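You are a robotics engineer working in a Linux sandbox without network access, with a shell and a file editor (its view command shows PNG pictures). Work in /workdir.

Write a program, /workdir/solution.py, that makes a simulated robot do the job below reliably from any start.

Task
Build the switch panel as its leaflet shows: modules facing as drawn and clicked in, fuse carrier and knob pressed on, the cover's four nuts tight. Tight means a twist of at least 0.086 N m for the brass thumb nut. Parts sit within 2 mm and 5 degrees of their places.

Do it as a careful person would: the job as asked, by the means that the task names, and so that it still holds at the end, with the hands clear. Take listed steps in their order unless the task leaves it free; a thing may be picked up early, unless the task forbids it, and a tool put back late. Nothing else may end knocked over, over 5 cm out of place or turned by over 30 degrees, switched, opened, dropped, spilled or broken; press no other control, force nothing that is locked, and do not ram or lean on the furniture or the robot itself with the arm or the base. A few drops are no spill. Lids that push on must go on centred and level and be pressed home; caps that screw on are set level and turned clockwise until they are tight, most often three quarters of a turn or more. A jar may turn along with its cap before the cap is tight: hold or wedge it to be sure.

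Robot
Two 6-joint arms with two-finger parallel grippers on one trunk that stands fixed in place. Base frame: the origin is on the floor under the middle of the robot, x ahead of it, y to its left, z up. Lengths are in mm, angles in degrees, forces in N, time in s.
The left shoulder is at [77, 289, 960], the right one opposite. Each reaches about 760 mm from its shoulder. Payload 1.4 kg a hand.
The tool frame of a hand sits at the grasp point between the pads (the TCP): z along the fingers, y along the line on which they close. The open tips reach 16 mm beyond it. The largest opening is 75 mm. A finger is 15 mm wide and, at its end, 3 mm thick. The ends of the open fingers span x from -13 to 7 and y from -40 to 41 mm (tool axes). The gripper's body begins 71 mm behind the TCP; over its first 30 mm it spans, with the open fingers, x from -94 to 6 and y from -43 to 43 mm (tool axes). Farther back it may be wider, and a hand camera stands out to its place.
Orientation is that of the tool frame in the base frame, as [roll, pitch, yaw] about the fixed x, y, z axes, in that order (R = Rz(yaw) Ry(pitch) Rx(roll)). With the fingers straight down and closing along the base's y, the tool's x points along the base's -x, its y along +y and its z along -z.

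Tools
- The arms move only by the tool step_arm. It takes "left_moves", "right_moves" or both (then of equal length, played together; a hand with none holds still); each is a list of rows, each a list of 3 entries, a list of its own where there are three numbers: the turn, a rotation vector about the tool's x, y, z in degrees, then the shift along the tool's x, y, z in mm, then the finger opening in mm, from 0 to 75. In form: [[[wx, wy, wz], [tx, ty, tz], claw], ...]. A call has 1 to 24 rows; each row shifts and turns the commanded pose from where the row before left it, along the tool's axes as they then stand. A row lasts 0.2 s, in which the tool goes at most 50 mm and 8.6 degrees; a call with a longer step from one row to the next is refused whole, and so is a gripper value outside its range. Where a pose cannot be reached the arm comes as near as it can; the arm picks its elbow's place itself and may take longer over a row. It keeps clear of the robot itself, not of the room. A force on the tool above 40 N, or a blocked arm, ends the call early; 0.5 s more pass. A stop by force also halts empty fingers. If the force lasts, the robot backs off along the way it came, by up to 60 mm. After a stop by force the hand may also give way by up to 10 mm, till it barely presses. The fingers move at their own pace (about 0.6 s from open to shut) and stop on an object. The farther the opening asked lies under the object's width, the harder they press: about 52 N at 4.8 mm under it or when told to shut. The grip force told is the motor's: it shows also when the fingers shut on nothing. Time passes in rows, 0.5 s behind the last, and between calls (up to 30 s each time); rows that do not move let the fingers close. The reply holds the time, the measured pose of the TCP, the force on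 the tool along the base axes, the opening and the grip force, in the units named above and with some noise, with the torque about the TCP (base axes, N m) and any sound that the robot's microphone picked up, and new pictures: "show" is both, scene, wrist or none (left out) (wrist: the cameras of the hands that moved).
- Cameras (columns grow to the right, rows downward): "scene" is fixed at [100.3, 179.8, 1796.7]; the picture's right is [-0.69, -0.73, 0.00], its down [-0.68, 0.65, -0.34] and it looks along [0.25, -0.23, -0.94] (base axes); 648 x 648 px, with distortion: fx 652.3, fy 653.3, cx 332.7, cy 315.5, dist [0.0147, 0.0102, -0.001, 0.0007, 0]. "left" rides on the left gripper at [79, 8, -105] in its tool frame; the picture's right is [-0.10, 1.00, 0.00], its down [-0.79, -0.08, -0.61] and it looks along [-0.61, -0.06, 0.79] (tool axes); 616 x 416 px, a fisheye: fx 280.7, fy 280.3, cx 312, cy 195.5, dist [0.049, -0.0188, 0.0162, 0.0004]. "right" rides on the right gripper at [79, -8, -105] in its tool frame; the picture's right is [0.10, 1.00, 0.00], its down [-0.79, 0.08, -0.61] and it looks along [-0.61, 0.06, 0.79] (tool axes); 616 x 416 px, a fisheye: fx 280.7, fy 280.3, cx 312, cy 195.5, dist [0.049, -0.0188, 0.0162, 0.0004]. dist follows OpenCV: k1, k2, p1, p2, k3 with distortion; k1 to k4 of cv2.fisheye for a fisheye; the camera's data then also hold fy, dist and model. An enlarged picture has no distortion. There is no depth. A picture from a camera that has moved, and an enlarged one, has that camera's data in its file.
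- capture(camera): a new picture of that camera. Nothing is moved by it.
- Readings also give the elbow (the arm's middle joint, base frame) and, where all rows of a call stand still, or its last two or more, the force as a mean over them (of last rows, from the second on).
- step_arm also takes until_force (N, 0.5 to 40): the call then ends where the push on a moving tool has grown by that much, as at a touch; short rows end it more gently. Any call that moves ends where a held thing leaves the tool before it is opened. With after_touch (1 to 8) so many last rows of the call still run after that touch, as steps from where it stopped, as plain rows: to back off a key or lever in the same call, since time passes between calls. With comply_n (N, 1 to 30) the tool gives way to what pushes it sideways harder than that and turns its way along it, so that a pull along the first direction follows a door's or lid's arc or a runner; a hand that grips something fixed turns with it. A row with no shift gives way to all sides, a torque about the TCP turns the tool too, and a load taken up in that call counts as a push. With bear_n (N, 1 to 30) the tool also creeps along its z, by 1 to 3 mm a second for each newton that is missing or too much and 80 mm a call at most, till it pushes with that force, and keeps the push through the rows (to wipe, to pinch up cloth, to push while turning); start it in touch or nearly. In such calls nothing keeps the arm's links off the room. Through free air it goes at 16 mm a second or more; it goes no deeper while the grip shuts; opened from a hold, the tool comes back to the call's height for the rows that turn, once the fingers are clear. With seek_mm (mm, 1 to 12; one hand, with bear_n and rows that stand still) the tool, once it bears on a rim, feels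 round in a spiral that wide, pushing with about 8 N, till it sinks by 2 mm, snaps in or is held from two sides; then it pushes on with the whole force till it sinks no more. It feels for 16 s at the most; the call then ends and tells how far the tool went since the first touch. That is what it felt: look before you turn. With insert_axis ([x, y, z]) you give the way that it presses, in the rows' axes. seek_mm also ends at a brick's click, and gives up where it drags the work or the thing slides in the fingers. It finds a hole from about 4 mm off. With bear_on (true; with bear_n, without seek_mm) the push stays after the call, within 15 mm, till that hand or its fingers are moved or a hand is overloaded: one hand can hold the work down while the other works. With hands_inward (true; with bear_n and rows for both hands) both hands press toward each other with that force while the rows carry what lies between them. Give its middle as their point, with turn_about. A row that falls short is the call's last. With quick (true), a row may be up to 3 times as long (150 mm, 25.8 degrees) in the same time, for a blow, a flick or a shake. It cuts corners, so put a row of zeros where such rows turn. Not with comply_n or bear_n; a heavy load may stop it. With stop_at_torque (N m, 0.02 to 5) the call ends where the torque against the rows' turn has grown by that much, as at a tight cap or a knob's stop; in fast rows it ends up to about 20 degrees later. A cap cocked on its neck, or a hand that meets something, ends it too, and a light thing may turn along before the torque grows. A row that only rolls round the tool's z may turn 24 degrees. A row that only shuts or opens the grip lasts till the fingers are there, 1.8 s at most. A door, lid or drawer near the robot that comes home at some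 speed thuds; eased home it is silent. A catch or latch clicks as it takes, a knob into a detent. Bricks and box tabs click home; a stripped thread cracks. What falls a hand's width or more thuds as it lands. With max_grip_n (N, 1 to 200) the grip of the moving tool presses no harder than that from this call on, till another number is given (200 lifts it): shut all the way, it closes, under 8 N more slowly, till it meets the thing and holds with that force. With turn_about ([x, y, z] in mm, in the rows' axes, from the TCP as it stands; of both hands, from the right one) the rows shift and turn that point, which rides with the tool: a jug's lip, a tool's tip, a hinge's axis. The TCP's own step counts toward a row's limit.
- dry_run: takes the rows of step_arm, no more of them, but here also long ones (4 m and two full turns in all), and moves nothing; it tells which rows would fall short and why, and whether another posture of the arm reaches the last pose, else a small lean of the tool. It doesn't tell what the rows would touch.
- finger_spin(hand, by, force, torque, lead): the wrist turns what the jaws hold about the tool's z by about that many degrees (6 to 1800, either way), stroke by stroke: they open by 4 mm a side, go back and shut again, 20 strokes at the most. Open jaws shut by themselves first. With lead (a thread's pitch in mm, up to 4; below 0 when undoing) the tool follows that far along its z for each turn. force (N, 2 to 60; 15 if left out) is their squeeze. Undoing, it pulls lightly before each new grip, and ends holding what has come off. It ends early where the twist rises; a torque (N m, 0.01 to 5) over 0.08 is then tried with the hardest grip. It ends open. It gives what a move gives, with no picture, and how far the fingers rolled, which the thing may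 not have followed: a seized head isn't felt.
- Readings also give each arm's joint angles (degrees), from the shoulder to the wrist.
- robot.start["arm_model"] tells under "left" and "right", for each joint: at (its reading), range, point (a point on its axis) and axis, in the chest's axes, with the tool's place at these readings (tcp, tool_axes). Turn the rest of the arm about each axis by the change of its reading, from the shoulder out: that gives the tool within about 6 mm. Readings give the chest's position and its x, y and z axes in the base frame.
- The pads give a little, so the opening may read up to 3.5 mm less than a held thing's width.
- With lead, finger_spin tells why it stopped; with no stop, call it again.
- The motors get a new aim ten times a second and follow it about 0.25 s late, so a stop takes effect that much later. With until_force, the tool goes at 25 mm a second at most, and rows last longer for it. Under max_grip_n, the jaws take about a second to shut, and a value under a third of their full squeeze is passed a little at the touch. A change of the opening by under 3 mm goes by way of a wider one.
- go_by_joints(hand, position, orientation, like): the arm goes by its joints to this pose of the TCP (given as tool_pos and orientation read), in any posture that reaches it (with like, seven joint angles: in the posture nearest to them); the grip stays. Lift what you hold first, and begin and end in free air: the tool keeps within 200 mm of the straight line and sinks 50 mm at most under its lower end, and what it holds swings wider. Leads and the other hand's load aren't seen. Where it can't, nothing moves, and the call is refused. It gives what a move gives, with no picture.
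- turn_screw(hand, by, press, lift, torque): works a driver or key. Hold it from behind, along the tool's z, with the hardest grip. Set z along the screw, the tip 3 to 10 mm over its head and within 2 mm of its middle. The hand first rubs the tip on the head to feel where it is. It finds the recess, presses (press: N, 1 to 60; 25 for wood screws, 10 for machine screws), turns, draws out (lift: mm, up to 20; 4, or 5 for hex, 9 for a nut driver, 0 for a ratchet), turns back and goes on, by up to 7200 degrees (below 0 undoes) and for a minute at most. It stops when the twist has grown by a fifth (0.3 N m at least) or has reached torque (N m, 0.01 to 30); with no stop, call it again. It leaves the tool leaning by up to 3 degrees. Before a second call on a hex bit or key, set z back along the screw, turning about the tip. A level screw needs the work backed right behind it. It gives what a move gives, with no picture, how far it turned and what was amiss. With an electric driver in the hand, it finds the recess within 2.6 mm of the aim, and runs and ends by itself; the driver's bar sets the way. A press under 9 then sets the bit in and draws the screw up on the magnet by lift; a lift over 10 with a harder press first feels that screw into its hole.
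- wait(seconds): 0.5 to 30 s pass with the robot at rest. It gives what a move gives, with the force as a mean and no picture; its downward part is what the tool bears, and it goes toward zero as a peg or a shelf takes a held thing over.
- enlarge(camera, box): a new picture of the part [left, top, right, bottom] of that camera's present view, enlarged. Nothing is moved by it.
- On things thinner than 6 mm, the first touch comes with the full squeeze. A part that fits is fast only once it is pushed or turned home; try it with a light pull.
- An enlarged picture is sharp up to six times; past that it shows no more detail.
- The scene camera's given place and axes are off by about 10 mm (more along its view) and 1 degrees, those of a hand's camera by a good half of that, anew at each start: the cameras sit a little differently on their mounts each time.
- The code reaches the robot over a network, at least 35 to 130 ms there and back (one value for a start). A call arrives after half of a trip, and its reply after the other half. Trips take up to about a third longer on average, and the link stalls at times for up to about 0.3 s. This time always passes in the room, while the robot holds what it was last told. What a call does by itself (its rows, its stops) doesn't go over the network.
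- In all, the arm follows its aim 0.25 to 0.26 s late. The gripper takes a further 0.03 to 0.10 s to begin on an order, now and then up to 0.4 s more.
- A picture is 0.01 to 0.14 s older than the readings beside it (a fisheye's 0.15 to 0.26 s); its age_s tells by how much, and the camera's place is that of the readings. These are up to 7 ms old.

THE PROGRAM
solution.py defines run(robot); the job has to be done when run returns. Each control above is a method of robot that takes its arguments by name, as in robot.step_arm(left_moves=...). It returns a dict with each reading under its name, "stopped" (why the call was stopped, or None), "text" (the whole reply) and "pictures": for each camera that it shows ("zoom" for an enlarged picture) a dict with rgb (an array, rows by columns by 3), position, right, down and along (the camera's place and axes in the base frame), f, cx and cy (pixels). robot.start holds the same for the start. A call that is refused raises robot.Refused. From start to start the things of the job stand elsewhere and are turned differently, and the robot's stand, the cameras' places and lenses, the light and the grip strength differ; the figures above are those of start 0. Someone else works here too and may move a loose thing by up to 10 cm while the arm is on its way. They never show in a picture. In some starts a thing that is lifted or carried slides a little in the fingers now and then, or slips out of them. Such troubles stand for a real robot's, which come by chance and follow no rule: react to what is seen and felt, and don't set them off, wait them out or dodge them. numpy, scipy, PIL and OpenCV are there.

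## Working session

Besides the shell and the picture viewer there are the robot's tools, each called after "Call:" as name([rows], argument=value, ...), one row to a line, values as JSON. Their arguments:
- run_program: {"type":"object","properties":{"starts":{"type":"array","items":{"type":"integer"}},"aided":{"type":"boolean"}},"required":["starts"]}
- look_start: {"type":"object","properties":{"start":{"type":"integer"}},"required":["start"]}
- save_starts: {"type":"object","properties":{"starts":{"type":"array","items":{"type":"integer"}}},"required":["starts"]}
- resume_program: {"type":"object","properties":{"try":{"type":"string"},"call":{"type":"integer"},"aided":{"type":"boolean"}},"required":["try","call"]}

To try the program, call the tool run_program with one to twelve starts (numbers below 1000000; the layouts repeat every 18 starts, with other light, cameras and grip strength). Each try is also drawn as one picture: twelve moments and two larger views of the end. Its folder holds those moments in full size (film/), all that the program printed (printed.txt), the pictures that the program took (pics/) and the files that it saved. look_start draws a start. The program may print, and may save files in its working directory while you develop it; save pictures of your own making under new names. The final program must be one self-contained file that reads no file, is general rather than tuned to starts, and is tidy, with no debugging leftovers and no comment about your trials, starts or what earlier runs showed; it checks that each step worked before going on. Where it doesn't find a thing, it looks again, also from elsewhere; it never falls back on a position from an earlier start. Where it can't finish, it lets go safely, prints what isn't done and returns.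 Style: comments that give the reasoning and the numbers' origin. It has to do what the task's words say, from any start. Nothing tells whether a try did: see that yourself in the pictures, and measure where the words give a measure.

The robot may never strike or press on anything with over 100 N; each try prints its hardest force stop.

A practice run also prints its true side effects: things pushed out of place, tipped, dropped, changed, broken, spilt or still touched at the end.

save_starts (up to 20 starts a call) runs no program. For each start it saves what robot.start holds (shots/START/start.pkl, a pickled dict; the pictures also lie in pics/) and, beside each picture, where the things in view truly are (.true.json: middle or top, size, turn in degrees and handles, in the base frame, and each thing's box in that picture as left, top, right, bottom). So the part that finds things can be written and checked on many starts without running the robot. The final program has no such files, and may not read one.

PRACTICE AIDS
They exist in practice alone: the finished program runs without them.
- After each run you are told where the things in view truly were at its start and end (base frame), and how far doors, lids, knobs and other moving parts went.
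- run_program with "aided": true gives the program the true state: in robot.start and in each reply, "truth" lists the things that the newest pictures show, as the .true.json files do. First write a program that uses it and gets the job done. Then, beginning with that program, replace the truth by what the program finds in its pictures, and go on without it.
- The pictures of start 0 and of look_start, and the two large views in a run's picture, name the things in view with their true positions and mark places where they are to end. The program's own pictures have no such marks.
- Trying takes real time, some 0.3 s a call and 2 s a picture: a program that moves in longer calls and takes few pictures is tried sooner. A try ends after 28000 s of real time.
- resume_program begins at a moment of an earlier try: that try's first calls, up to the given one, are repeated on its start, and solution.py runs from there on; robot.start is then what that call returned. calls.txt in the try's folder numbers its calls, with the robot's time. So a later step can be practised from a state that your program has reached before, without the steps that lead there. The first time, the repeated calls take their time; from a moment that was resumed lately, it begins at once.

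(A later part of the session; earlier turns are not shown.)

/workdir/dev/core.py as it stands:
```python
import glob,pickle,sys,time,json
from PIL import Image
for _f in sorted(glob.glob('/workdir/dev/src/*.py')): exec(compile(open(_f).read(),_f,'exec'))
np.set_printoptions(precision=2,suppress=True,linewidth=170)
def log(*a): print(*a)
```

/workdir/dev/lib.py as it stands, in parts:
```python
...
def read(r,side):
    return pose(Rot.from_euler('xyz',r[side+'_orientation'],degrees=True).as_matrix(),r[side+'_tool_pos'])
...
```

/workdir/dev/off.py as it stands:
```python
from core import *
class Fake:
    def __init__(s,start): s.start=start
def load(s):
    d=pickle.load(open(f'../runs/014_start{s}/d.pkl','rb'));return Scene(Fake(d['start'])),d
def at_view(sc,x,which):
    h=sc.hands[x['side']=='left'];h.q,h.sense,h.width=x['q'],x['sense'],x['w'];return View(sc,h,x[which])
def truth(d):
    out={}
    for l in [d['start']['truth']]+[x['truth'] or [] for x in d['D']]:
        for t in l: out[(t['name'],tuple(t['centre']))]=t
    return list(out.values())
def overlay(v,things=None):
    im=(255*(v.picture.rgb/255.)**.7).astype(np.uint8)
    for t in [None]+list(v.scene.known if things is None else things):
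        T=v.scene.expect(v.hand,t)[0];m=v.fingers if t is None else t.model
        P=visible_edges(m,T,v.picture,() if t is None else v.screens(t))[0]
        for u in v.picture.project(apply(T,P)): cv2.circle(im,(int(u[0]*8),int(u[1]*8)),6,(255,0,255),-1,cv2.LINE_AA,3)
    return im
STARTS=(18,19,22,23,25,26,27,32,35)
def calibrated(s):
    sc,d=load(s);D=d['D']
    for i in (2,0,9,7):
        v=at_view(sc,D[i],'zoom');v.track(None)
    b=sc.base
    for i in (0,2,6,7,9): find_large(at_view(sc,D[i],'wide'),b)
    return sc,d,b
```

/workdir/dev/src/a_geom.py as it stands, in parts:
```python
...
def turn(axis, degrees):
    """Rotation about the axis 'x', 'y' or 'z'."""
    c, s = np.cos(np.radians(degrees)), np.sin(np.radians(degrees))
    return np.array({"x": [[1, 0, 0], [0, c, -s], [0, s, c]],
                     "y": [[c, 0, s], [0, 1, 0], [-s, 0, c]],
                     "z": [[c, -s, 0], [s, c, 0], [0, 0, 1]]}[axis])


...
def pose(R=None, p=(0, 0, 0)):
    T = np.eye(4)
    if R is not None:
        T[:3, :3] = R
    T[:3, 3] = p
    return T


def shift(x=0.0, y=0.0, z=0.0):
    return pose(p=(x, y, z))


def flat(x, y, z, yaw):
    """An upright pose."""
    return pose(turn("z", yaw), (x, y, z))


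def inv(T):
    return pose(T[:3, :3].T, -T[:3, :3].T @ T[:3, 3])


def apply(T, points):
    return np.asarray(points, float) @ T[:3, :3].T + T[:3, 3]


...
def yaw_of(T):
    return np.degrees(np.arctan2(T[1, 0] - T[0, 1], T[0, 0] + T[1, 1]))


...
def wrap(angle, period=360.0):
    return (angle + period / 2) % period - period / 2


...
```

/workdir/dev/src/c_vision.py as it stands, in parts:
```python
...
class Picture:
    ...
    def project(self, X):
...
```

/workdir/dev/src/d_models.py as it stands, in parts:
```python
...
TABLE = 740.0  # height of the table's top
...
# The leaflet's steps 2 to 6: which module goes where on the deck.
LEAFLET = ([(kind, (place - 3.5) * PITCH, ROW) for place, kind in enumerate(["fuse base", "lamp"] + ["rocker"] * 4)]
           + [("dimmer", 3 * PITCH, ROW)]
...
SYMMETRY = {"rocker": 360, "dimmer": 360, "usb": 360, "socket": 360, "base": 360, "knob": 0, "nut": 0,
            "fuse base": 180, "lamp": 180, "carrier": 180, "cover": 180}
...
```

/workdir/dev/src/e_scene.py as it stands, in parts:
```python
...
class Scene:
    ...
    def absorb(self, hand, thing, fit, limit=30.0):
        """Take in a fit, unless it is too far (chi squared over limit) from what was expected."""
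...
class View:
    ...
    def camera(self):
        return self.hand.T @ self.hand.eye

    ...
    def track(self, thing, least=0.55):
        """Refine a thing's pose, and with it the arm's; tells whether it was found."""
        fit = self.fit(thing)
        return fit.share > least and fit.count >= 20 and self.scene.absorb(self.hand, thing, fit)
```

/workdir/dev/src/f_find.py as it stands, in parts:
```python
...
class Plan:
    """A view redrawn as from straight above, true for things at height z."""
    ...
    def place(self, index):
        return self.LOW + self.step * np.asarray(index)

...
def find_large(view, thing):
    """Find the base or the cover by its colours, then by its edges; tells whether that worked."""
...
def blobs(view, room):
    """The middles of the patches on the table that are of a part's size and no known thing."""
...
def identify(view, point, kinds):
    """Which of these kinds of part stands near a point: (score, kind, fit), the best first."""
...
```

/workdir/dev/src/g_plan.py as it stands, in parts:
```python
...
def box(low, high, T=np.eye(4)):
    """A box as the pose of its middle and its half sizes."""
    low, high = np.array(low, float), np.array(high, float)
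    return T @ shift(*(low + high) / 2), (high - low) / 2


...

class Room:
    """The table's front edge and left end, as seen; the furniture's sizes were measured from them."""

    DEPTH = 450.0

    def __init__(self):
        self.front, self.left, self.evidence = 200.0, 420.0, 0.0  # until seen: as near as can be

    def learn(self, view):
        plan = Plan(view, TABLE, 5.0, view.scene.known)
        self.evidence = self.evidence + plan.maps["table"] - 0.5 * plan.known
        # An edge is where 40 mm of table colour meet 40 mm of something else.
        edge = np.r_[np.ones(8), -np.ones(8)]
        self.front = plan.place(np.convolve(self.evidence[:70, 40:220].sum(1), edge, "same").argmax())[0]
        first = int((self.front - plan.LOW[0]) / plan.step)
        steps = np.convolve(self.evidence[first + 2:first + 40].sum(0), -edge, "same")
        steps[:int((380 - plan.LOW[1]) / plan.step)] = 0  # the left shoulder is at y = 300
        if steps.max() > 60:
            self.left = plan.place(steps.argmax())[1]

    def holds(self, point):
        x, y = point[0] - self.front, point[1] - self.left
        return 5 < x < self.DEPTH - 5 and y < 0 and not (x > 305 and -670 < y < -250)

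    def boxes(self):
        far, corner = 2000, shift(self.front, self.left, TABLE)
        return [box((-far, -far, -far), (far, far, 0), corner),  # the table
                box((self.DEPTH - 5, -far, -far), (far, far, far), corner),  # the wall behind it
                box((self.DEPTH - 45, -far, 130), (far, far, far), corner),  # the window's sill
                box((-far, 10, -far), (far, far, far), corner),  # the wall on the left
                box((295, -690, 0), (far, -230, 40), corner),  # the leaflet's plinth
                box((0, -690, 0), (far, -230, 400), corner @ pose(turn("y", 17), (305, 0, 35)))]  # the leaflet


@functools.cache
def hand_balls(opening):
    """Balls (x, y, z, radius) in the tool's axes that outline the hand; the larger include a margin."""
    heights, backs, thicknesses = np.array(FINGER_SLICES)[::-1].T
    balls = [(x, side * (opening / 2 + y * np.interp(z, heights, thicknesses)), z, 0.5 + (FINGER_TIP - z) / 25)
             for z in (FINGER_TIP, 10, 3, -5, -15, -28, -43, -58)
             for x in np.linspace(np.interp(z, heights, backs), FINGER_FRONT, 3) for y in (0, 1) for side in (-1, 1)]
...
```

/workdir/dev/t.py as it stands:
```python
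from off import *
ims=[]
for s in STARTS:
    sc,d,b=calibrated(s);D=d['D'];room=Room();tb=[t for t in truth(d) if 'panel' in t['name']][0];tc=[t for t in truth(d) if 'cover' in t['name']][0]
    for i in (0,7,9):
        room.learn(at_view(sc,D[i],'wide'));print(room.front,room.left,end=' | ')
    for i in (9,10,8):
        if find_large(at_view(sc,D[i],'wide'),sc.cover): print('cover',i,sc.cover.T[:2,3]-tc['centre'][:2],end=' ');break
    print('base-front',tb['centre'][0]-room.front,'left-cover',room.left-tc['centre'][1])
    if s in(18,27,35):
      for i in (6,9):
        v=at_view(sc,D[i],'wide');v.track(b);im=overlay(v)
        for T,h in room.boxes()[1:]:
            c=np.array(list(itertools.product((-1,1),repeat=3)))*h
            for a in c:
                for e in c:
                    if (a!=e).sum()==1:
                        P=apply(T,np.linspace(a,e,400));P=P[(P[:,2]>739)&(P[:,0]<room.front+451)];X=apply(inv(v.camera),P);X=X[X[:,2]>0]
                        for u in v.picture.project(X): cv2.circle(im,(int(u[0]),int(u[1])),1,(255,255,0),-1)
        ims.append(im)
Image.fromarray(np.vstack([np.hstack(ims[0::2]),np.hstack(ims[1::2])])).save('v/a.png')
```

View /workdir/dev/v/a.png

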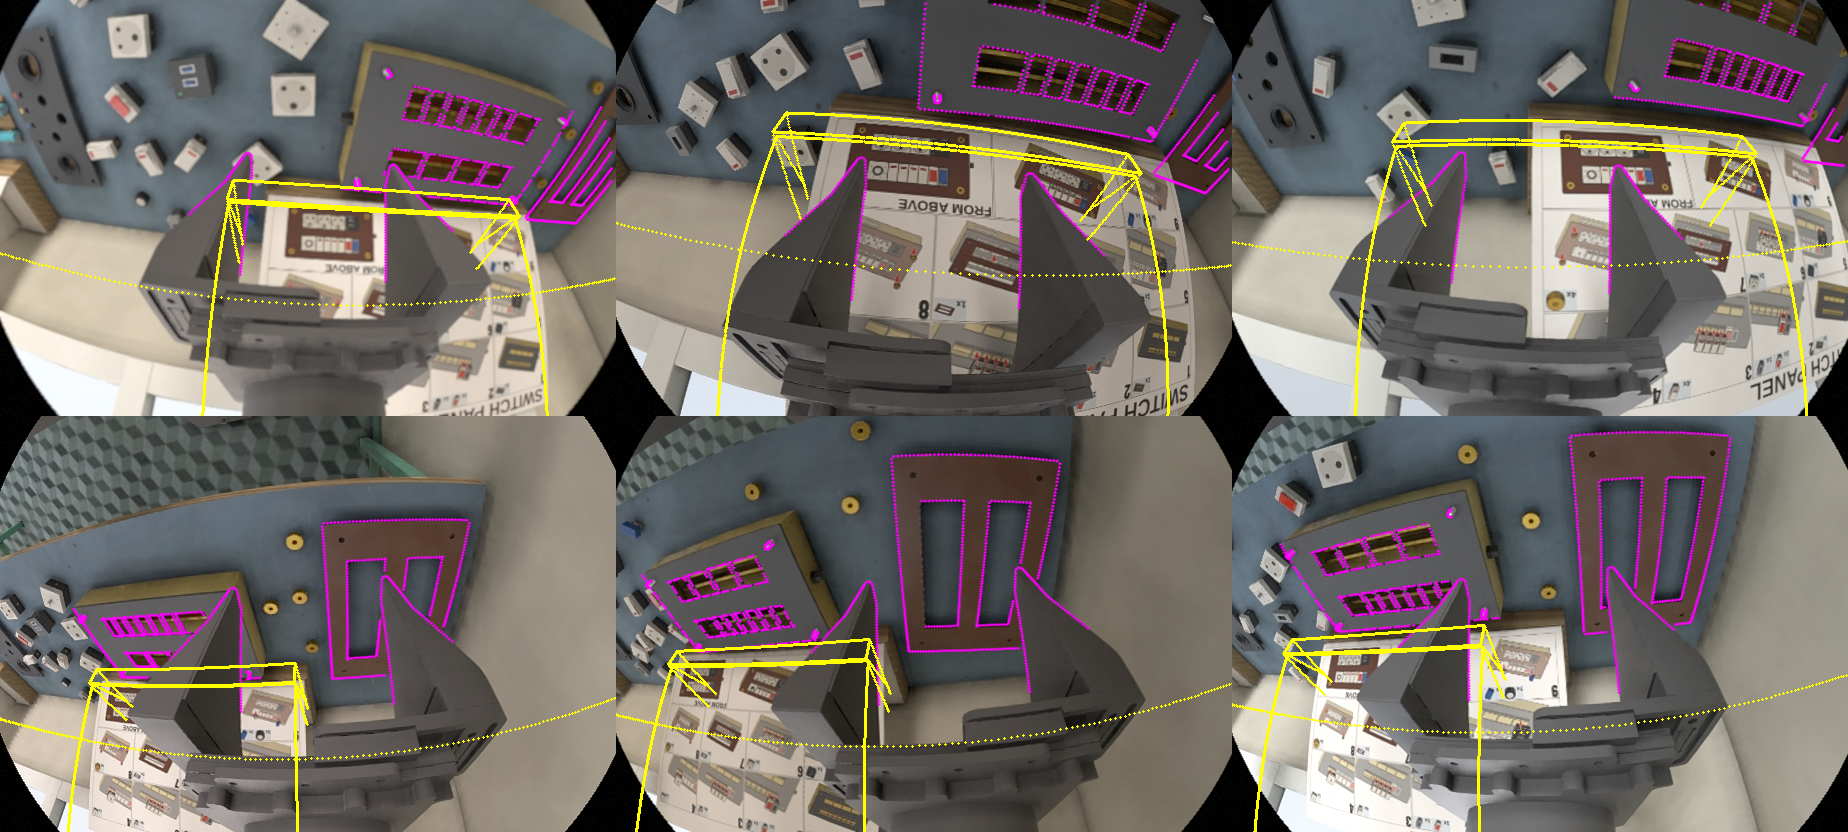

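```bash
cd /workdir/dev; python3 - <<'E'
p='src/g_plan.py';s=open(p).read()
a=s.index('class Room:');b=s.index('@functools.cache\ndef hand_balls')
s=s[:a]+'''class Room:
    """The table's edges and the leaflet's plinth on it, read off where the table's colour shows."""

    PLINTH = 450.0  # its length; it stands at the wall, and the leaflet leans back from its front

    def __init__(self):
        self.table = self.seen = 0.0
        self.front, self.back, self.left, self.plinth = 200.0, 600.0, 410.0, (460.0, -280.0)  # as near as can be

    def learn(self, view):
        plan = Plan(view, TABLE, 5.0, view.scene.known)
        self.table, self.seen = np.maximum(self.table, plan.maps["table"]), np.maximum(self.seen, plan.known)
        evidence = 2 * self.table - self.seen
        x, y = (np.arange(a, b, plan.step) for a, b in zip(plan.LOW, plan.HIGH))

        def edge(profile, places, allowed, otherwise):
            """Where 40 mm of table are followed by 40 mm of something else."""
            steps = np.convolve(profile, np.r_[-np.ones(8), np.ones(8)], "same") * allowed
            return places[steps.argmax()] if steps.max() > 60 else otherwise

        along = evidence[:, (y > -520) & (y < self.left)].sum(1)
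        self.front = edge(-along, x, x < 450, self.front)
        self.back = edge(along, x, x > self.front + 380, self.front + 400)
        self.left = edge(evidence[(x > self.front) & (x < self.back)].sum(0), y, y > 380, self.left)
        bare = np.cumsum(-evidence[x < self.back][::-1], 0)[::-1]  # summed from each x to the wall
        score = cv2.blur(bare, (int(self.PLINTH / plan.step), 1)) * (np.abs(x[x < self.back] - self.back + 160) < 50)[:, None]
        i, j = np.unravel_index(score.argmax(), score.shape)
        self.plinth = x[i], y[j] - self.PLINTH / 2

    def holds(self, point):
        x, y = point[0] - self.plinth[0], point[1] - self.plinth[1]
        return self.front < point[0] < self.back and point[1] < self.left and not (x > 10 and 15 < y < self.PLINTH - 15)

    def boxes(self):
        far, plinth = 2000, shift(*self.plinth, TABLE)
        return [box((-far, -far, 0), (far, far, TABLE)),
                box((self.back - 5, -far, 0), (far, far, far)),  # the wall behind the table
                box((self.back - 45, -far, TABLE + 130), (far, far, far)),  # the window's sill
                box((-far, self.left + 10, 0), (far, far, far)),  # the wall on the left
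                box((0, 0, 0), (far, self.PLINTH, 40), plinth),
                box((0, 0, 0), (far, self.PLINTH, 400), plinth @ pose(turn("y", 17), (10, 0, 35)))]  # the leaflet


'''+s[b:]
open(p,'w').write(s)
s=open('t.py').read()
a=s.index('    for i in (0,7,9):');b=s.index('    if s in(')
s=s[:a]+'''    for i in (9,10,8):
        if find_large(at_view(sc,D[i],'wide'),sc.cover): break
    for i in (0,7,9,2,3,4,5,6,10):
        v=at_view(sc,D[i],'wide');v.track(b);room.learn(v)
        if i in(7,2,10): print(room.front,room.back-room.front,room.left,room.back-room.plinth[0],room.left-room.plinth[1],end=' | ')
    print()
    if s==27:
        for i in (3,4):
            v=at_view(sc,D[i],'wide');v.track(b)
            for z in range(900,1100,20): print(z,[v.picture.project(apply(inv(v.camera),[room.back-dx,-800,z])).round() for dx in (0,40)],end=' ')
            print()
'''+s[b:].replace('room.front+451','room.back+1').replace('for s in STARTS','log=lambda *a:0\nfor s in STARTS')
s=s.replace('from off import *','from off import *\nimport core;core.log=lambda *a:0')
open('t.py','w').write(s)
E
python3 t.py
```

```text
310.0 395.0 490.0 205.0 105.0 | 305.0 400.0 490.0 205.0 110.0 | 305.0 435.0 485.0 205.0 110.0 | 
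255.0 435.0 545.0 205.0 225.0 | 255.0 440.0 535.0 205.0 200.0 | 255.0 440.0 535.0 155.0 685.0 | 
350.0 400.0 490.0 205.0 75.0 | 355.0 400.0 500.0 205.0 85.0 | 355.0 400.0 500.0 205.0 155.0 | 
260.0 435.0 435.0 205.0 15.0 | 260.0 440.0 435.0 205.0 15.0 | 260.0 445.0 435.0 205.0 15.0 | 
360.0 400.0 480.0 205.0 60.0 | 360.0 425.0 480.0 205.0 60.0 | 360.0 430.0 485.0 205.0 120.0 | 
350.0 400.0 490.0 205.0 75.0 | 345.0 425.0 490.0 205.0 75.0 | 345.0 385.0 490.0 205.0 135.0 | 
215.0 445.0 440.0 205.0 30.0 | 215.0 445.0 435.0 205.0 25.0 | 215.0 445.0 435.0 205.0 15.0 | 
900 [array([ 77., 302.]), array([ 65., 291.])] 920 [array([ 73., 312.]), array([ 60., 301.])] 940 [array([ 68., 321.]), array([ 55., 311.])] 960 [array([ 63., 331.]), array([ 49., 322.])] 980 [array([ 58., 342.]), array([ 44., 332.])] 1000 [array([ 54., 352.]), array([ 39., 344.])] 1020 [array([ 49., 363.]), array([ 33., 355.])] 1040 [array([ 44., 374.]), array([ 28., 367.])] 1060 [array([ 39., 386.]), array([ 22., 379.])] 1080 [array([ 35., 397.]), array([ 17., 391.])] 
900 [array([ 34., 249.]), array([ 18., 233.])] 920 [array([ 27., 260.]), array([ 10., 244.])] 940 [array([ 20., 272.]), array([  2., 257.])] 960 [array([ 14., 284.]), array([ -6., 269.])] 980 [array([  7., 297.]), array([-13., 283.])] 1000 [array([  0., 310.]), array([-21., 296.])] 1020 [array([ -7., 323.]), array([-29., 311.])] 1040 [array([-13., 337.]), array([-37., 326.])] 1060 [array([-20., 351.]), array([-45., 341.])] 1080 [array([-27., 366.]), array([-53., 357.])] 
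310.0 400.0 585.0 205.0 215.0 | 310.0 385.0 585.0 205.0 260.0 | 305.0 435.0 585.0 145.0 680.0 | 
220.0 435.0 530.0 150.0 650.0 | 220.0 420.0 535.0 135.0 670.0 | 220.0 445.0 535.0 160.0 670.0 | 
```

View /workdir/dev/v/a.png

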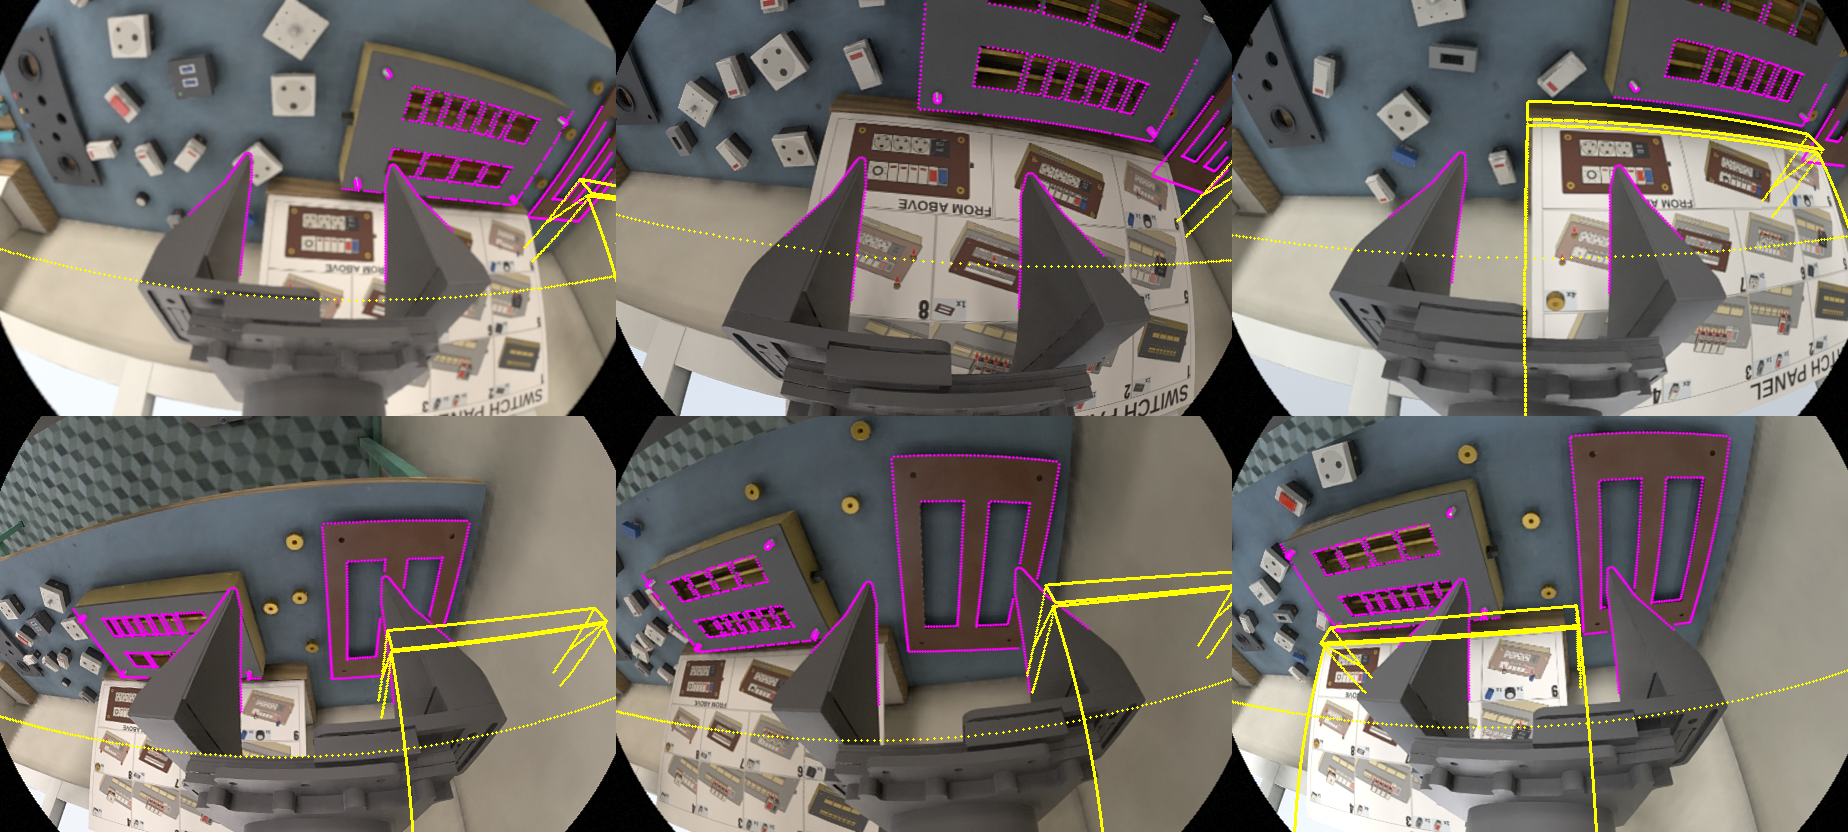

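```bash
cd /workdir/dev; python3 - <<'E'
p='src/g_plan.py';s=open(p).read()
a=s.index('class Room:');b=s.index('@functools.cache\ndef hand_balls')
s=s[:a]+'''class Room:
    """The furniture, measured from the table's front left corner, which is read off the pictures."""

    DEPTH = 445.0  # a wall stands behind the table and another at its left end
    PLINTH = (290.0, -680.0, -225.0)  # front, right and left end of the block that the leaflet leans on

    def __init__(self):
        self.table = self.seen = 0.0
        self.corner = np.array([200.0, 420.0])  # until it is seen: as near as can be

    def learn(self, view):
        plan = Plan(view, TABLE, 5.0, view.scene.known)
        self.table, self.seen = np.maximum(self.table, plan.maps["table"]), np.maximum(self.seen, plan.known)
        x, y = np.meshgrid(np.arange(-40, self.DEPTH + 40, plan.step), np.arange(-1000, 40, plan.step), indexing="ij")
        drawing = np.where(self.on_table(x, y), 1, -1).astype(np.float32)
        score = cv2.filter2D(2 * self.table - self.seen, -1, drawing, anchor=(200, 8), borderType=cv2.BORDER_CONSTANT)
        self.corner = plan.place(np.unravel_index(score.argmax(), score.shape))

    def on_table(self, x, y, margin=0.0):
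        front, right, left = self.PLINTH
        return ((x >= margin) & (x < self.DEPTH - margin) & (y < -margin)
                & ~((x >= front - margin) & (y >= right - margin) & (y < left + margin)))

    def holds(self, point, margin=0.0):
        return self.on_table(*(point[:2] - self.corner), margin)

    def boxes(self):
        far, corner, (front, right, left) = 2000, shift(*self.corner, TABLE), self.PLINTH
        return [box((-far, -far, -far), (far, far, 0), corner),
                box((self.DEPTH - 5, -far, 0), (far, far, far), corner),
                box((self.DEPTH - 50, -far, 190), (far, far, far), corner),  # the window's sill
                box((-far, 5, 0), (far, far, far), corner),
                box((front, right, 0), (far, left, 40), corner),
                box((0, right, 0), (far, left, 400), corner @ pose(turn("y", 17), (front + 10, 0, 35)))]  # the leaflet


'''+s[b:]
open(p,'w').write(s)
E
cat > t.py <<'E'
from off import *
import core;core.log=lambda *a:0
KINDS=['fuse base','lamp','rocker','dimmer','usb','socket','knob','carrier','nut']
def kind_of(n): return 'knob' if 'knob' in n else 'carrier' if 'carrier' in n else next((k for k in KINDS if k in n),None)
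for s in STARTS[int(sys.argv[1])::3]:
    sc,d,b=calibrated(s);D=d['D'];room=Room();tr=truth(d)
    for i in (9,10,8):
        if find_large(at_view(sc,D[i],'wide'),sc.cover): break
    for i in (0,7,9):
        v=at_view(sc,D[i],'wide');v.track(b);room.learn(v)
    print(s,room.corner);t0=time.time()
    for i in (0,2,3,4,5,6,7,9,10):
        v=at_view(sc,D[i],'wide');v.track(b);v=at_view(sc,D[i],'zoom')
        for p in blobs(v,room):
            left=[t for t in sc.things[2:] if not t.known]
            r=identify(v,p,list(dict.fromkeys(t.kind for t in left)))
            if not r: continue
            sco,k,f=r[0];T=v.camera@f.T;n=min(tr,key=lambda t:np.linalg.norm(np.array(t['centre'][:2])-T[:2,3]));dist=np.linalg.norm(np.array(n['centre'][:2])-T[:2,3])
            ok=sco>.6 and sco>(r[1][0] if len(r)>1 else 0)+.03
            good=dist<30 and kind_of(n['name'])==k and (not SYMMETRY[k] or abs(wrap(yaw_of(T)-n['yaw'],SYMMETRY[k]))<10)
            if not ok and dist<30 or ok and not good or ok and sco<.75 or sco>.4 and dist>30: print('  ',i,p[:2],k,round(sco,2),round(f.share,2),f.count,[(a[1],round(float(a[0]),2)) for a in r[1:2]],'|',n['name'][:22],round(dist),'OK' if good else 'WRONG','taken' if ok else '')
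            if ok:
                t=next(t for t in left if t.kind==k);sc.put(t,flat(*T[:2,3],TABLE,yaw_of(T)),None,(10,.1,.1,10));t.known=sc.absorb(v.hand,t,f)
                if not t.known: print('   not absorbed',k)
    print('  missing',[t.kind for t in sc.things if not t.known],round(time.time()-t0))
E
python3 t.py 0 > v/o0.txt & python3 t.py 1 > v/o1.txt; wait; cat v/o0.txt v/o1.txt
```

```text
18 [300. 490.]
   0 [ 458. -164.] socket 0.71 0.88 114 [('socket', 0.64)] | three-pin socket modul 4 OK taken
   0 [ 440. -254.] socket 0.44 0.59 65 [('rocker', 0.44)] | black usb module 4 WRONG 
   0 [444. 246.] nut 0.91 0.92 55 [('knob', 0.43)] | brass thumb nut 92 WRONG taken
   0 [ 468. -282.] rocker 0.33 0.48 32 [('socket', 0.32)] | black usb module 14 WRONG 
   0 [464. 218.] nut 0.56 0.9 36 [('knob', 0.28)] | brass thumb nut 114 WRONG 
   2 [ 546. -198.] rocker 0.73 0.85 72 [('socket', 0.69)] | three-pin socket modul 14 WRONG taken
   2 [ 462. -366.] rocker 0.64 0.94 47 [('fuse base', 0.61)] | red pilot lamp module 10 WRONG taken
   2 [ 426. -258.] usb 0.3 0.58 72 [('nut', 0.28)] | black usb module 1 WRONG 
   2 [ 460. -256.] socket 0.13 0.36 35 [('socket', 0.13)] | black usb module 25 WRONG 
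   3 [ 540. -430.] lamp 0.81 0.91 70 [('fuse base', 0.68)] | rocker switch 9 WRONG taken
   3 [ 552. -354.] fuse base 0.56 0.82 61 [('knob', 0.35)] | rocker switch 8 WRONG 
   4 [ 450. -266.] usb 0.61 0.8 170 [('usb', 0.58)] | black usb module 5 OK taken
   4 [ 564. -206.] socket 0.62 0.94 157 [('socket', 0.53)] | three-pin socket modul 9 OK taken
   4 [ 574. -346.] knob 0.14 0.28 25 [('carrier', 0.14)] | rocker switch 15 WRONG 
   4 [ 650. -404.] knob 0.73 1.0 88 [('nut', 0.46)] | black dimmer knob 5 OK taken
   4 [ 734. -384.] nut 0.45 0.85 22 [('carrier', 0.0)] | grey fuse base 80 WRONG 
   4 [ 734. -412.] nut 0.42 0.81 21 [('carrier', 0.0)] | grey fuse base 90 WRONG 
   4 [ 734. -480.] nut 0.44 0.83 20 [('carrier', 0.0)] | black dimmer knob 118 WRONG 
   5 [ 666. -220.] carrier 0.74 1.0 76 [('nut', 0.23)] | blue fuse carrier 4 OK taken
   5 [ 730. -258.] nut 0.4 0.64 21 [] | blue fuse carrier 82 WRONG 
   5 [ 542. -358.] nut 0.4 0.55 16 [] | rocker switch 10 WRONG 
   6 [ 556. -350.] nut 0.16 0.33 24 [] | rocker switch 29 WRONG 
   7 [462. 206.] nut 0.88 0.89 56 [] | brass thumb nut 115 WRONG taken
   7 [538. 248.] nut 0.94 0.98 46 [] | brown cover plate 139 WRONG taken
  missing [] 50
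23 [260. 435.]
   0 [460. 174.] nut 0.91 0.91 60 [('knob', 0.51)] | brass thumb nut 120 WRONG taken
   0 [394. 182.] nut 0.91 0.92 59 [('knob', 0.52)] | brass thumb nut 52 WRONG taken
   0 [ 456. -244.] knob 0.59 1.0 47 [('nut', 0.35)] | black dimmer knob 10 OK 
   2 [ 318. -322.] usb 0.7 0.83 173 [('usb', 0.6)] | black usb module 11 OK taken
   2 [ 520. -428.] fuse base 0.68 0.81 64 [('rocker', 0.67)] | grey fuse base 7 OK 
   2 [ 588. -264.] rocker 0.52 0.98 48 [('fuse base', 0.49)] | rocker switch 5 OK 
   2 [ 454. -256.] knob 0.61 1.0 88 [('nut', 0.25)] | black dimmer knob 6 OK taken
   2 [ 528. -346.] nut 0.48 0.65 24 [('fuse base', 0.4)] | rocker switch 12 WRONG 
   3 [ 642. -288.] rocker 0.77 0.86 49 [('rocker', 0.73)] | three-pin socket modul 14 WRONG taken
   3 [ 588. -288.] lamp 0.48 0.66 57 [('socket', 0.25)] | rocker switch 12 WRONG 
   3 [ 640. -402.] carrier 0.74 1.0 75 [('lamp', 0.2)] | blue fuse carrier 13 OK taken
   5 [ 580. -276.] socket 0.37 0.55 99 [('socket', 0.37)] | rocker switch 14 WRONG 
   6 [ 582. -278.] socket 0.34 0.5 89 [('socket', 0.34)] | rocker switch 24 WRONG 
   7 [ 572. -274.] socket 0.11 0.3 54 [('socket', 0.1)] | rocker switch 17 WRONG 
   7 [310. 216.] nut 0.81 0.82 54 [('socket', 0.03)] | brass thumb nut 55 WRONG taken
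   7 [694. 388.] socket 0.44 1.0 12 [('socket', 0.42)] | brown cover plate 240 WRONG 
   10 [502. 324.] socket 0.04 0.19 34 [('socket', 0.04)] | brown cover plate 23 WRONG 
  missing ['socket'] 79
27 [215. 435.]
   0 [ 380. -202.] lamp 0.68 0.91 124 [('rocker', 0.66)] | red pilot lamp module 11 OK 
   0 [442. 170.] nut 0.94 0.95 69 [('knob', 0.45)] | brown cover plate 149 WRONG taken
   2 [ 294. -298.] usb 0.51 0.81 164 [('fuse base', 0.46)] | black usb module 14 OK 
   2 [ 652. -492.] rocker 0.53 1.0 19 [('rocker', 0.43)] | grey fuse base 93 WRONG 
   2 [ 592. -274.] rocker 0.36 0.61 39 [('rocker', 0.33)] | three-pin socket modul 24 WRONG 
   2 [ 358. -388.] usb 0.84 0.98 50 [('socket', 0.84)] | three-pin socket modul 14 WRONG 
   2 [ 470. -264.] nut 0.4 0.53 17 [('knob', 0.32)] | three-pin socket modul 35 WRONG 
   3 [ 292. -292.] usb 0.57 0.78 169 [('usb', 0.51)] | black usb module 14 OK 
   3 [ 450. -300.] socket 0.52 0.96 86 [('usb', 0.46)] | three-pin socket modul 13 OK 
   3 [ 300. -446.] knob 0.58 1.0 68 [('nut', 0.28)] | black dimmer knob 11 OK 
   7 [314. 186.] nut 0.82 0.83 55 [('knob', 0.37)] | brass thumb nut 124 WRONG taken
   9 [238. 218.] nut 1.0 1.0 50 [('knob', 0.27)] | brass thumb nut 140 WRONG taken
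  missing ['usb', 'knob'] 70
19 [255. 535.]
   0 [ 514. -230.] rocker 0.66 0.83 63 [('fuse base', 0.61)] | three-pin socket modul 13 WRONG taken
   0 [492. 274.] nut 0.94 0.94 64 [('knob', 0.38)] | brown cover plate 156 WRONG taken
   0 [ 576. -276.] carrier 0.4 0.91 29 [('knob', 0.29)] | blue fuse carrier 0 OK 
   2 [ 376. -340.] usb 0.57 0.75 156 [('usb', 0.57)] | black usb module 2 OK 
   2 [ 542. -114.] rocker 0.46 0.61 40 [('rocker', 0.46)] | grey fuse base 68 WRONG 
   2 [ 544. -222.] fuse base 0.29 0.62 49 [('rocker', 0.24)] | three-pin socket modul 26 WRONG 
   2 [ 556. -170.] knob 0.51 0.92 23 [('nut', 0.48)] | grey fuse base 11 WRONG 
   2 [ 438. -276.] knob 0.64 1.0 42 [('nut', 0.51)] | black dimmer knob 4 OK taken
   3 [ 336. -442.] socket 0.41 0.5 86 [('socket', 0.41)] | black usb module 109 WRONG 
   3 [ 400. -598.] rocker 0.52 0.82 58 [('rocker', 0.38)] | black usb module 268 WRONG 
   3 [ 368. -330.] fuse base 0.46 0.59 79 [('rocker', 0.38)] | black usb module 10 WRONG 
   3 [ 334. -584.] usb 0.48 0.74 50 [('usb', 0.47)] | black usb module 263 WRONG 
   3 [ 384. -350.] usb 0.5 0.66 139 [('usb', 0.44)] | black usb module 2 OK 
   3 [ 520. -650.] rocker 0.66 1.0 13 [('rocker', 0.65)] | rocker switch 315 WRONG 
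   4 [ 376. -338.] fuse base 0.58 0.67 80 [('usb', 0.58)] | black usb module 9 WRONG 
   4 [ 540. -204.] fuse base 0.58 0.73 76 [('rocker', 0.48)] | three-pin socket modul 17 WRONG 
   4 [ 462. -588.] usb 0.43 0.79 54 [('usb', 0.38)] | rocker switch 253 WRONG 
   4 [ 598. -232.] nut 0.36 0.78 14 [('rocker', 0.34)] | rocker switch 14 WRONG 
   5 [ 372. -340.] usb 0.68 0.76 151 [('usb', 0.6)] | black usb module 2 OK taken
   5 [ 628. -236.] fuse base 0.53 0.58 81 [('nut', 0.15)] | rocker switch 6 WRONG 
   5 [ 536. -214.] fuse base 0.52 0.78 69 [('socket', 0.33)] | three-pin socket modul 12 WRONG 
   6 [ 590. -170.] fuse base 0.74 0.93 124 [('socket', 0.25)] | grey fuse base 5 OK taken
   6 [ 536. -204.] socket 0.34 0.87 61 [('socket', 0.28)] | three-pin socket modul 5 OK 
   7 [ 544. -234.] socket 0.18 0.52 61 [('socket', 0.16)] | three-pin socket modul 17 WRONG 
   9 [376. 308.] nut 0.76 0.77 51 [('socket', 0.05)] | brown cover plate 129 WRONG taken
   9 [292. 284.] nut 0.98 0.98 49 [('socket', 0.03)] | brown cover plate 198 WRONG taken
  missing ['socket'] 67
25 [355. 485.]
   0 [ 398. -200.] lamp 0.87 0.96 130 [('rocker', 0.85)] | red pilot lamp module 6 OK 
   0 [ 496. -184.] rocker 0.66 0.85 57 [('dimmer', 0.63)] | dimmer module 8 WRONG 
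   0 [386. -60.] usb 0.72 0.85 183 [('usb', 0.63)] | black usb module 9 OK taken
   0 [466. 192.] nut 0.97 0.97 72 [('knob', 0.54)] | brass thumb nut 170 WRONG taken
   0 [394. 148.] nut 0.95 0.95 60 [('knob', 0.52)] | brass thumb nut 104 WRONG taken
   0 [418. -74.] fuse base 0.01 0.81 35 [('knob', 0.0)] | black usb module 30 WRONG 
   2 [ 420. -332.] knob 0.64 0.95 74 [('nut', 0.34)] | black dimmer knob 3 OK taken
   2 [ 498. -372.] rocker 0.42 0.98 39 [('fuse base', 0.4)] | rocker switch 16 WRONG 
   3 [ 624. -342.] fuse base 0.54 0.94 17 [('rocker', 0.53)] | grey fuse base 9 OK 
   4 [ 694. -302.] carrier 0.71 0.97 75 [('rocker', 0.12)] | blue fuse carrier 11 OK taken
   5 [ 778. -534.] nut 0.42 0.75 21 [] | three-pin socket modul 177 WRONG 
   9 [584. 244.] nut 0.85 0.86 50 [] | brown cover plate 134 WRONG taken
  missing [] 70
32 [305. 585.]
   0 [ 528. -120.] lamp 0.57 0.83 20 [('fuse base', 0.49)] | three-pin socket modul 2 WRONG 
   0 [ 374. -160.] usb 0.43 0.69 148 [('rocker', 0.34)] | black usb module 5 OK 
   0 [ 596. -322.] lamp 0.59 1.0 13 [('rocker', 0.58)] | rocker switch 7 WRONG 
   0 [ 458. -182.] rocker 0.46 1.0 51 [('fuse base', 0.44)] | rocker switch 3 OK 
   0 [ 536. -304.] usb 0.89 0.98 52 [('socket', 0.89)] | dimmer module 8 WRONG 
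   0 [ 404. -190.] lamp 0.25 0.41 55 [('dimmer', 0.24)] | black usb module 15 WRONG 
   2 [ 528. -132.] fuse base 0.73 0.82 84 [('rocker', 0.72)] | three-pin socket modul 11 WRONG 
   2 [ 536. -218.] rocker 0.61 1.0 39 [('rocker', 0.6)] | grey fuse base 7 WRONG 
   2 [ 376. -160.] rocker 0.36 0.63 75 [('rocker', 0.35)] | black usb module 3 WRONG 
   2 [ 388. -184.] lamp 0.39 0.7 89 [('rocker', 0.36)] | black usb module 3 WRONG 
   2 [ 404. -158.] fuse base 0.25 0.48 63 [('lamp', 0.14)] | black usb module 19 WRONG 
   2 [ 416. -338.] knob 0.47 0.85 45 [('nut', 0.37)] | black dimmer knob 5 OK 
   3 [ 370. -552.] fuse base 0.59 0.67 92 [('usb', 0.45)] | black dimmer knob 235 WRONG 
   3 [ 392. -162.] lamp 0.43 0.64 75 [('usb', 0.37)] | black usb module 8 WRONG 
   3 [ 524. -326.] lamp 0.76 0.88 64 [('rocker', 0.73)] | dimmer module 15 WRONG taken
   3 [ 482. -630.] rocker 0.59 0.82 63 [('usb', 0.56)] | black dimmer knob 296 WRONG 
   3 [ 418. -338.] knob 0.56 1.0 68 [('nut', 0.29)] | black dimmer knob 7 OK 
   3 [ 442. -570.] nut 0.46 0.62 29 [('fuse base', 0.21)] | black dimmer knob 242 WRONG 
   3 [ 458. -588.] nut 0.5 0.6 26 [('rocker', 0.14)] | black dimmer knob 263 WRONG 
   3 [ 534. -104.] nut 0.66 0.75 30 [('rocker', 0.29)] | three-pin socket modul 27 WRONG taken
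   4 [ 510. -560.] usb 0.43 0.51 110 [('usb', 0.42)] | black dimmer knob 232 WRONG 
   4 [ 602. -396.] fuse base 0.43 0.55 52 [('usb', 0.3)] | rocker switch 67 WRONG 
   4 [ 386. -548.] usb 0.55 0.63 79 [('usb', 0.49)] | black dimmer knob 220 WRONG 
   4 [ 542. -214.] fuse base 0.73 0.85 119 [('rocker', 0.71)] | grey fuse base 11 OK 
   4 [ 638. -328.] usb 0.01 0.31 28 [('usb', 0.01)] | rocker switch 14 WRONG 
   4 [ 538. -152.] usb 0.91 0.98 57 [('socket', 0.88)] | three-pin socket modul 11 WRONG taken
   4 [ 560. -324.] fuse base 0.34 0.63 42 [('dimmer', 0.14)] | dimmer module 12 WRONG 
   4 [ 676. -298.] carrier 0.71 1.0 61 [('knob', 0.24)] | blue fuse carrier 8 OK taken
   5 [ 382. -170.] fuse base 0.37 0.49 63 [('nut', 0.19)] | black usb module 13 WRONG 
   5 [ 632. -248.] nut 0.28 0.68 43 [('socket', 0.2)] | red pilot lamp module 15 WRONG 
   5 [ 420. -336.] knob 0.55 0.87 68 [('nut', 0.27)] | black dimmer knob 6 OK 
   5 [ 558. -324.] dimmer 0.19 0.52 53 [('dimmer', 0.18)] | dimmer module 9 WRONG 
   6 [ 386. -172.] socket 0.13 0.23 38 [('dimmer', 0.12)] | black usb module 15 WRONG 
   6 [ 560. -320.] nut 0.27 0.33 23 [('knob', 0.24)] | dimmer module 28 WRONG 
   6 [ 558. -344.] dimmer 0.43 0.99 141 [('dimmer', 0.37)] | dimmer module 4 OK 
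   7 [ 392. -170.] socket 0.29 0.55 84 [('socket', 0.29)] | black usb module 10 WRONG 
   7 [ 386. -200.] dimmer 0.28 0.51 82 [('dimmer', 0.27)] | black usb module 12 WRONG 
   7 [ 566. -332.] nut 0.41 0.8 36 [('socket', 0.31)] | dimmer module 36 WRONG 
   7 [ 366. -150.] knob 0.16 0.37 29 [('nut', 0.11)] | black usb module 15 WRONG 
   9 [448. 324.] nut 0.81 0.82 54 [('knob', 0.49)] | brass thumb nut 144 WRONG taken
   9 [490. 328.] nut 0.88 0.89 63 [('knob', 0.48)] | brown cover plate 152 WRONG taken
   9 [370. 338.] nut 0.76 0.76 38 [('knob', 0.46)] | brass thumb nut 72 WRONG taken
   9 [330. 382.] knob 0.44 0.65 53 [('socket', 0.1)] | brass thumb nut 14 WRONG 
  missing ['dimmer', 'socket', 'knob'] 139
```

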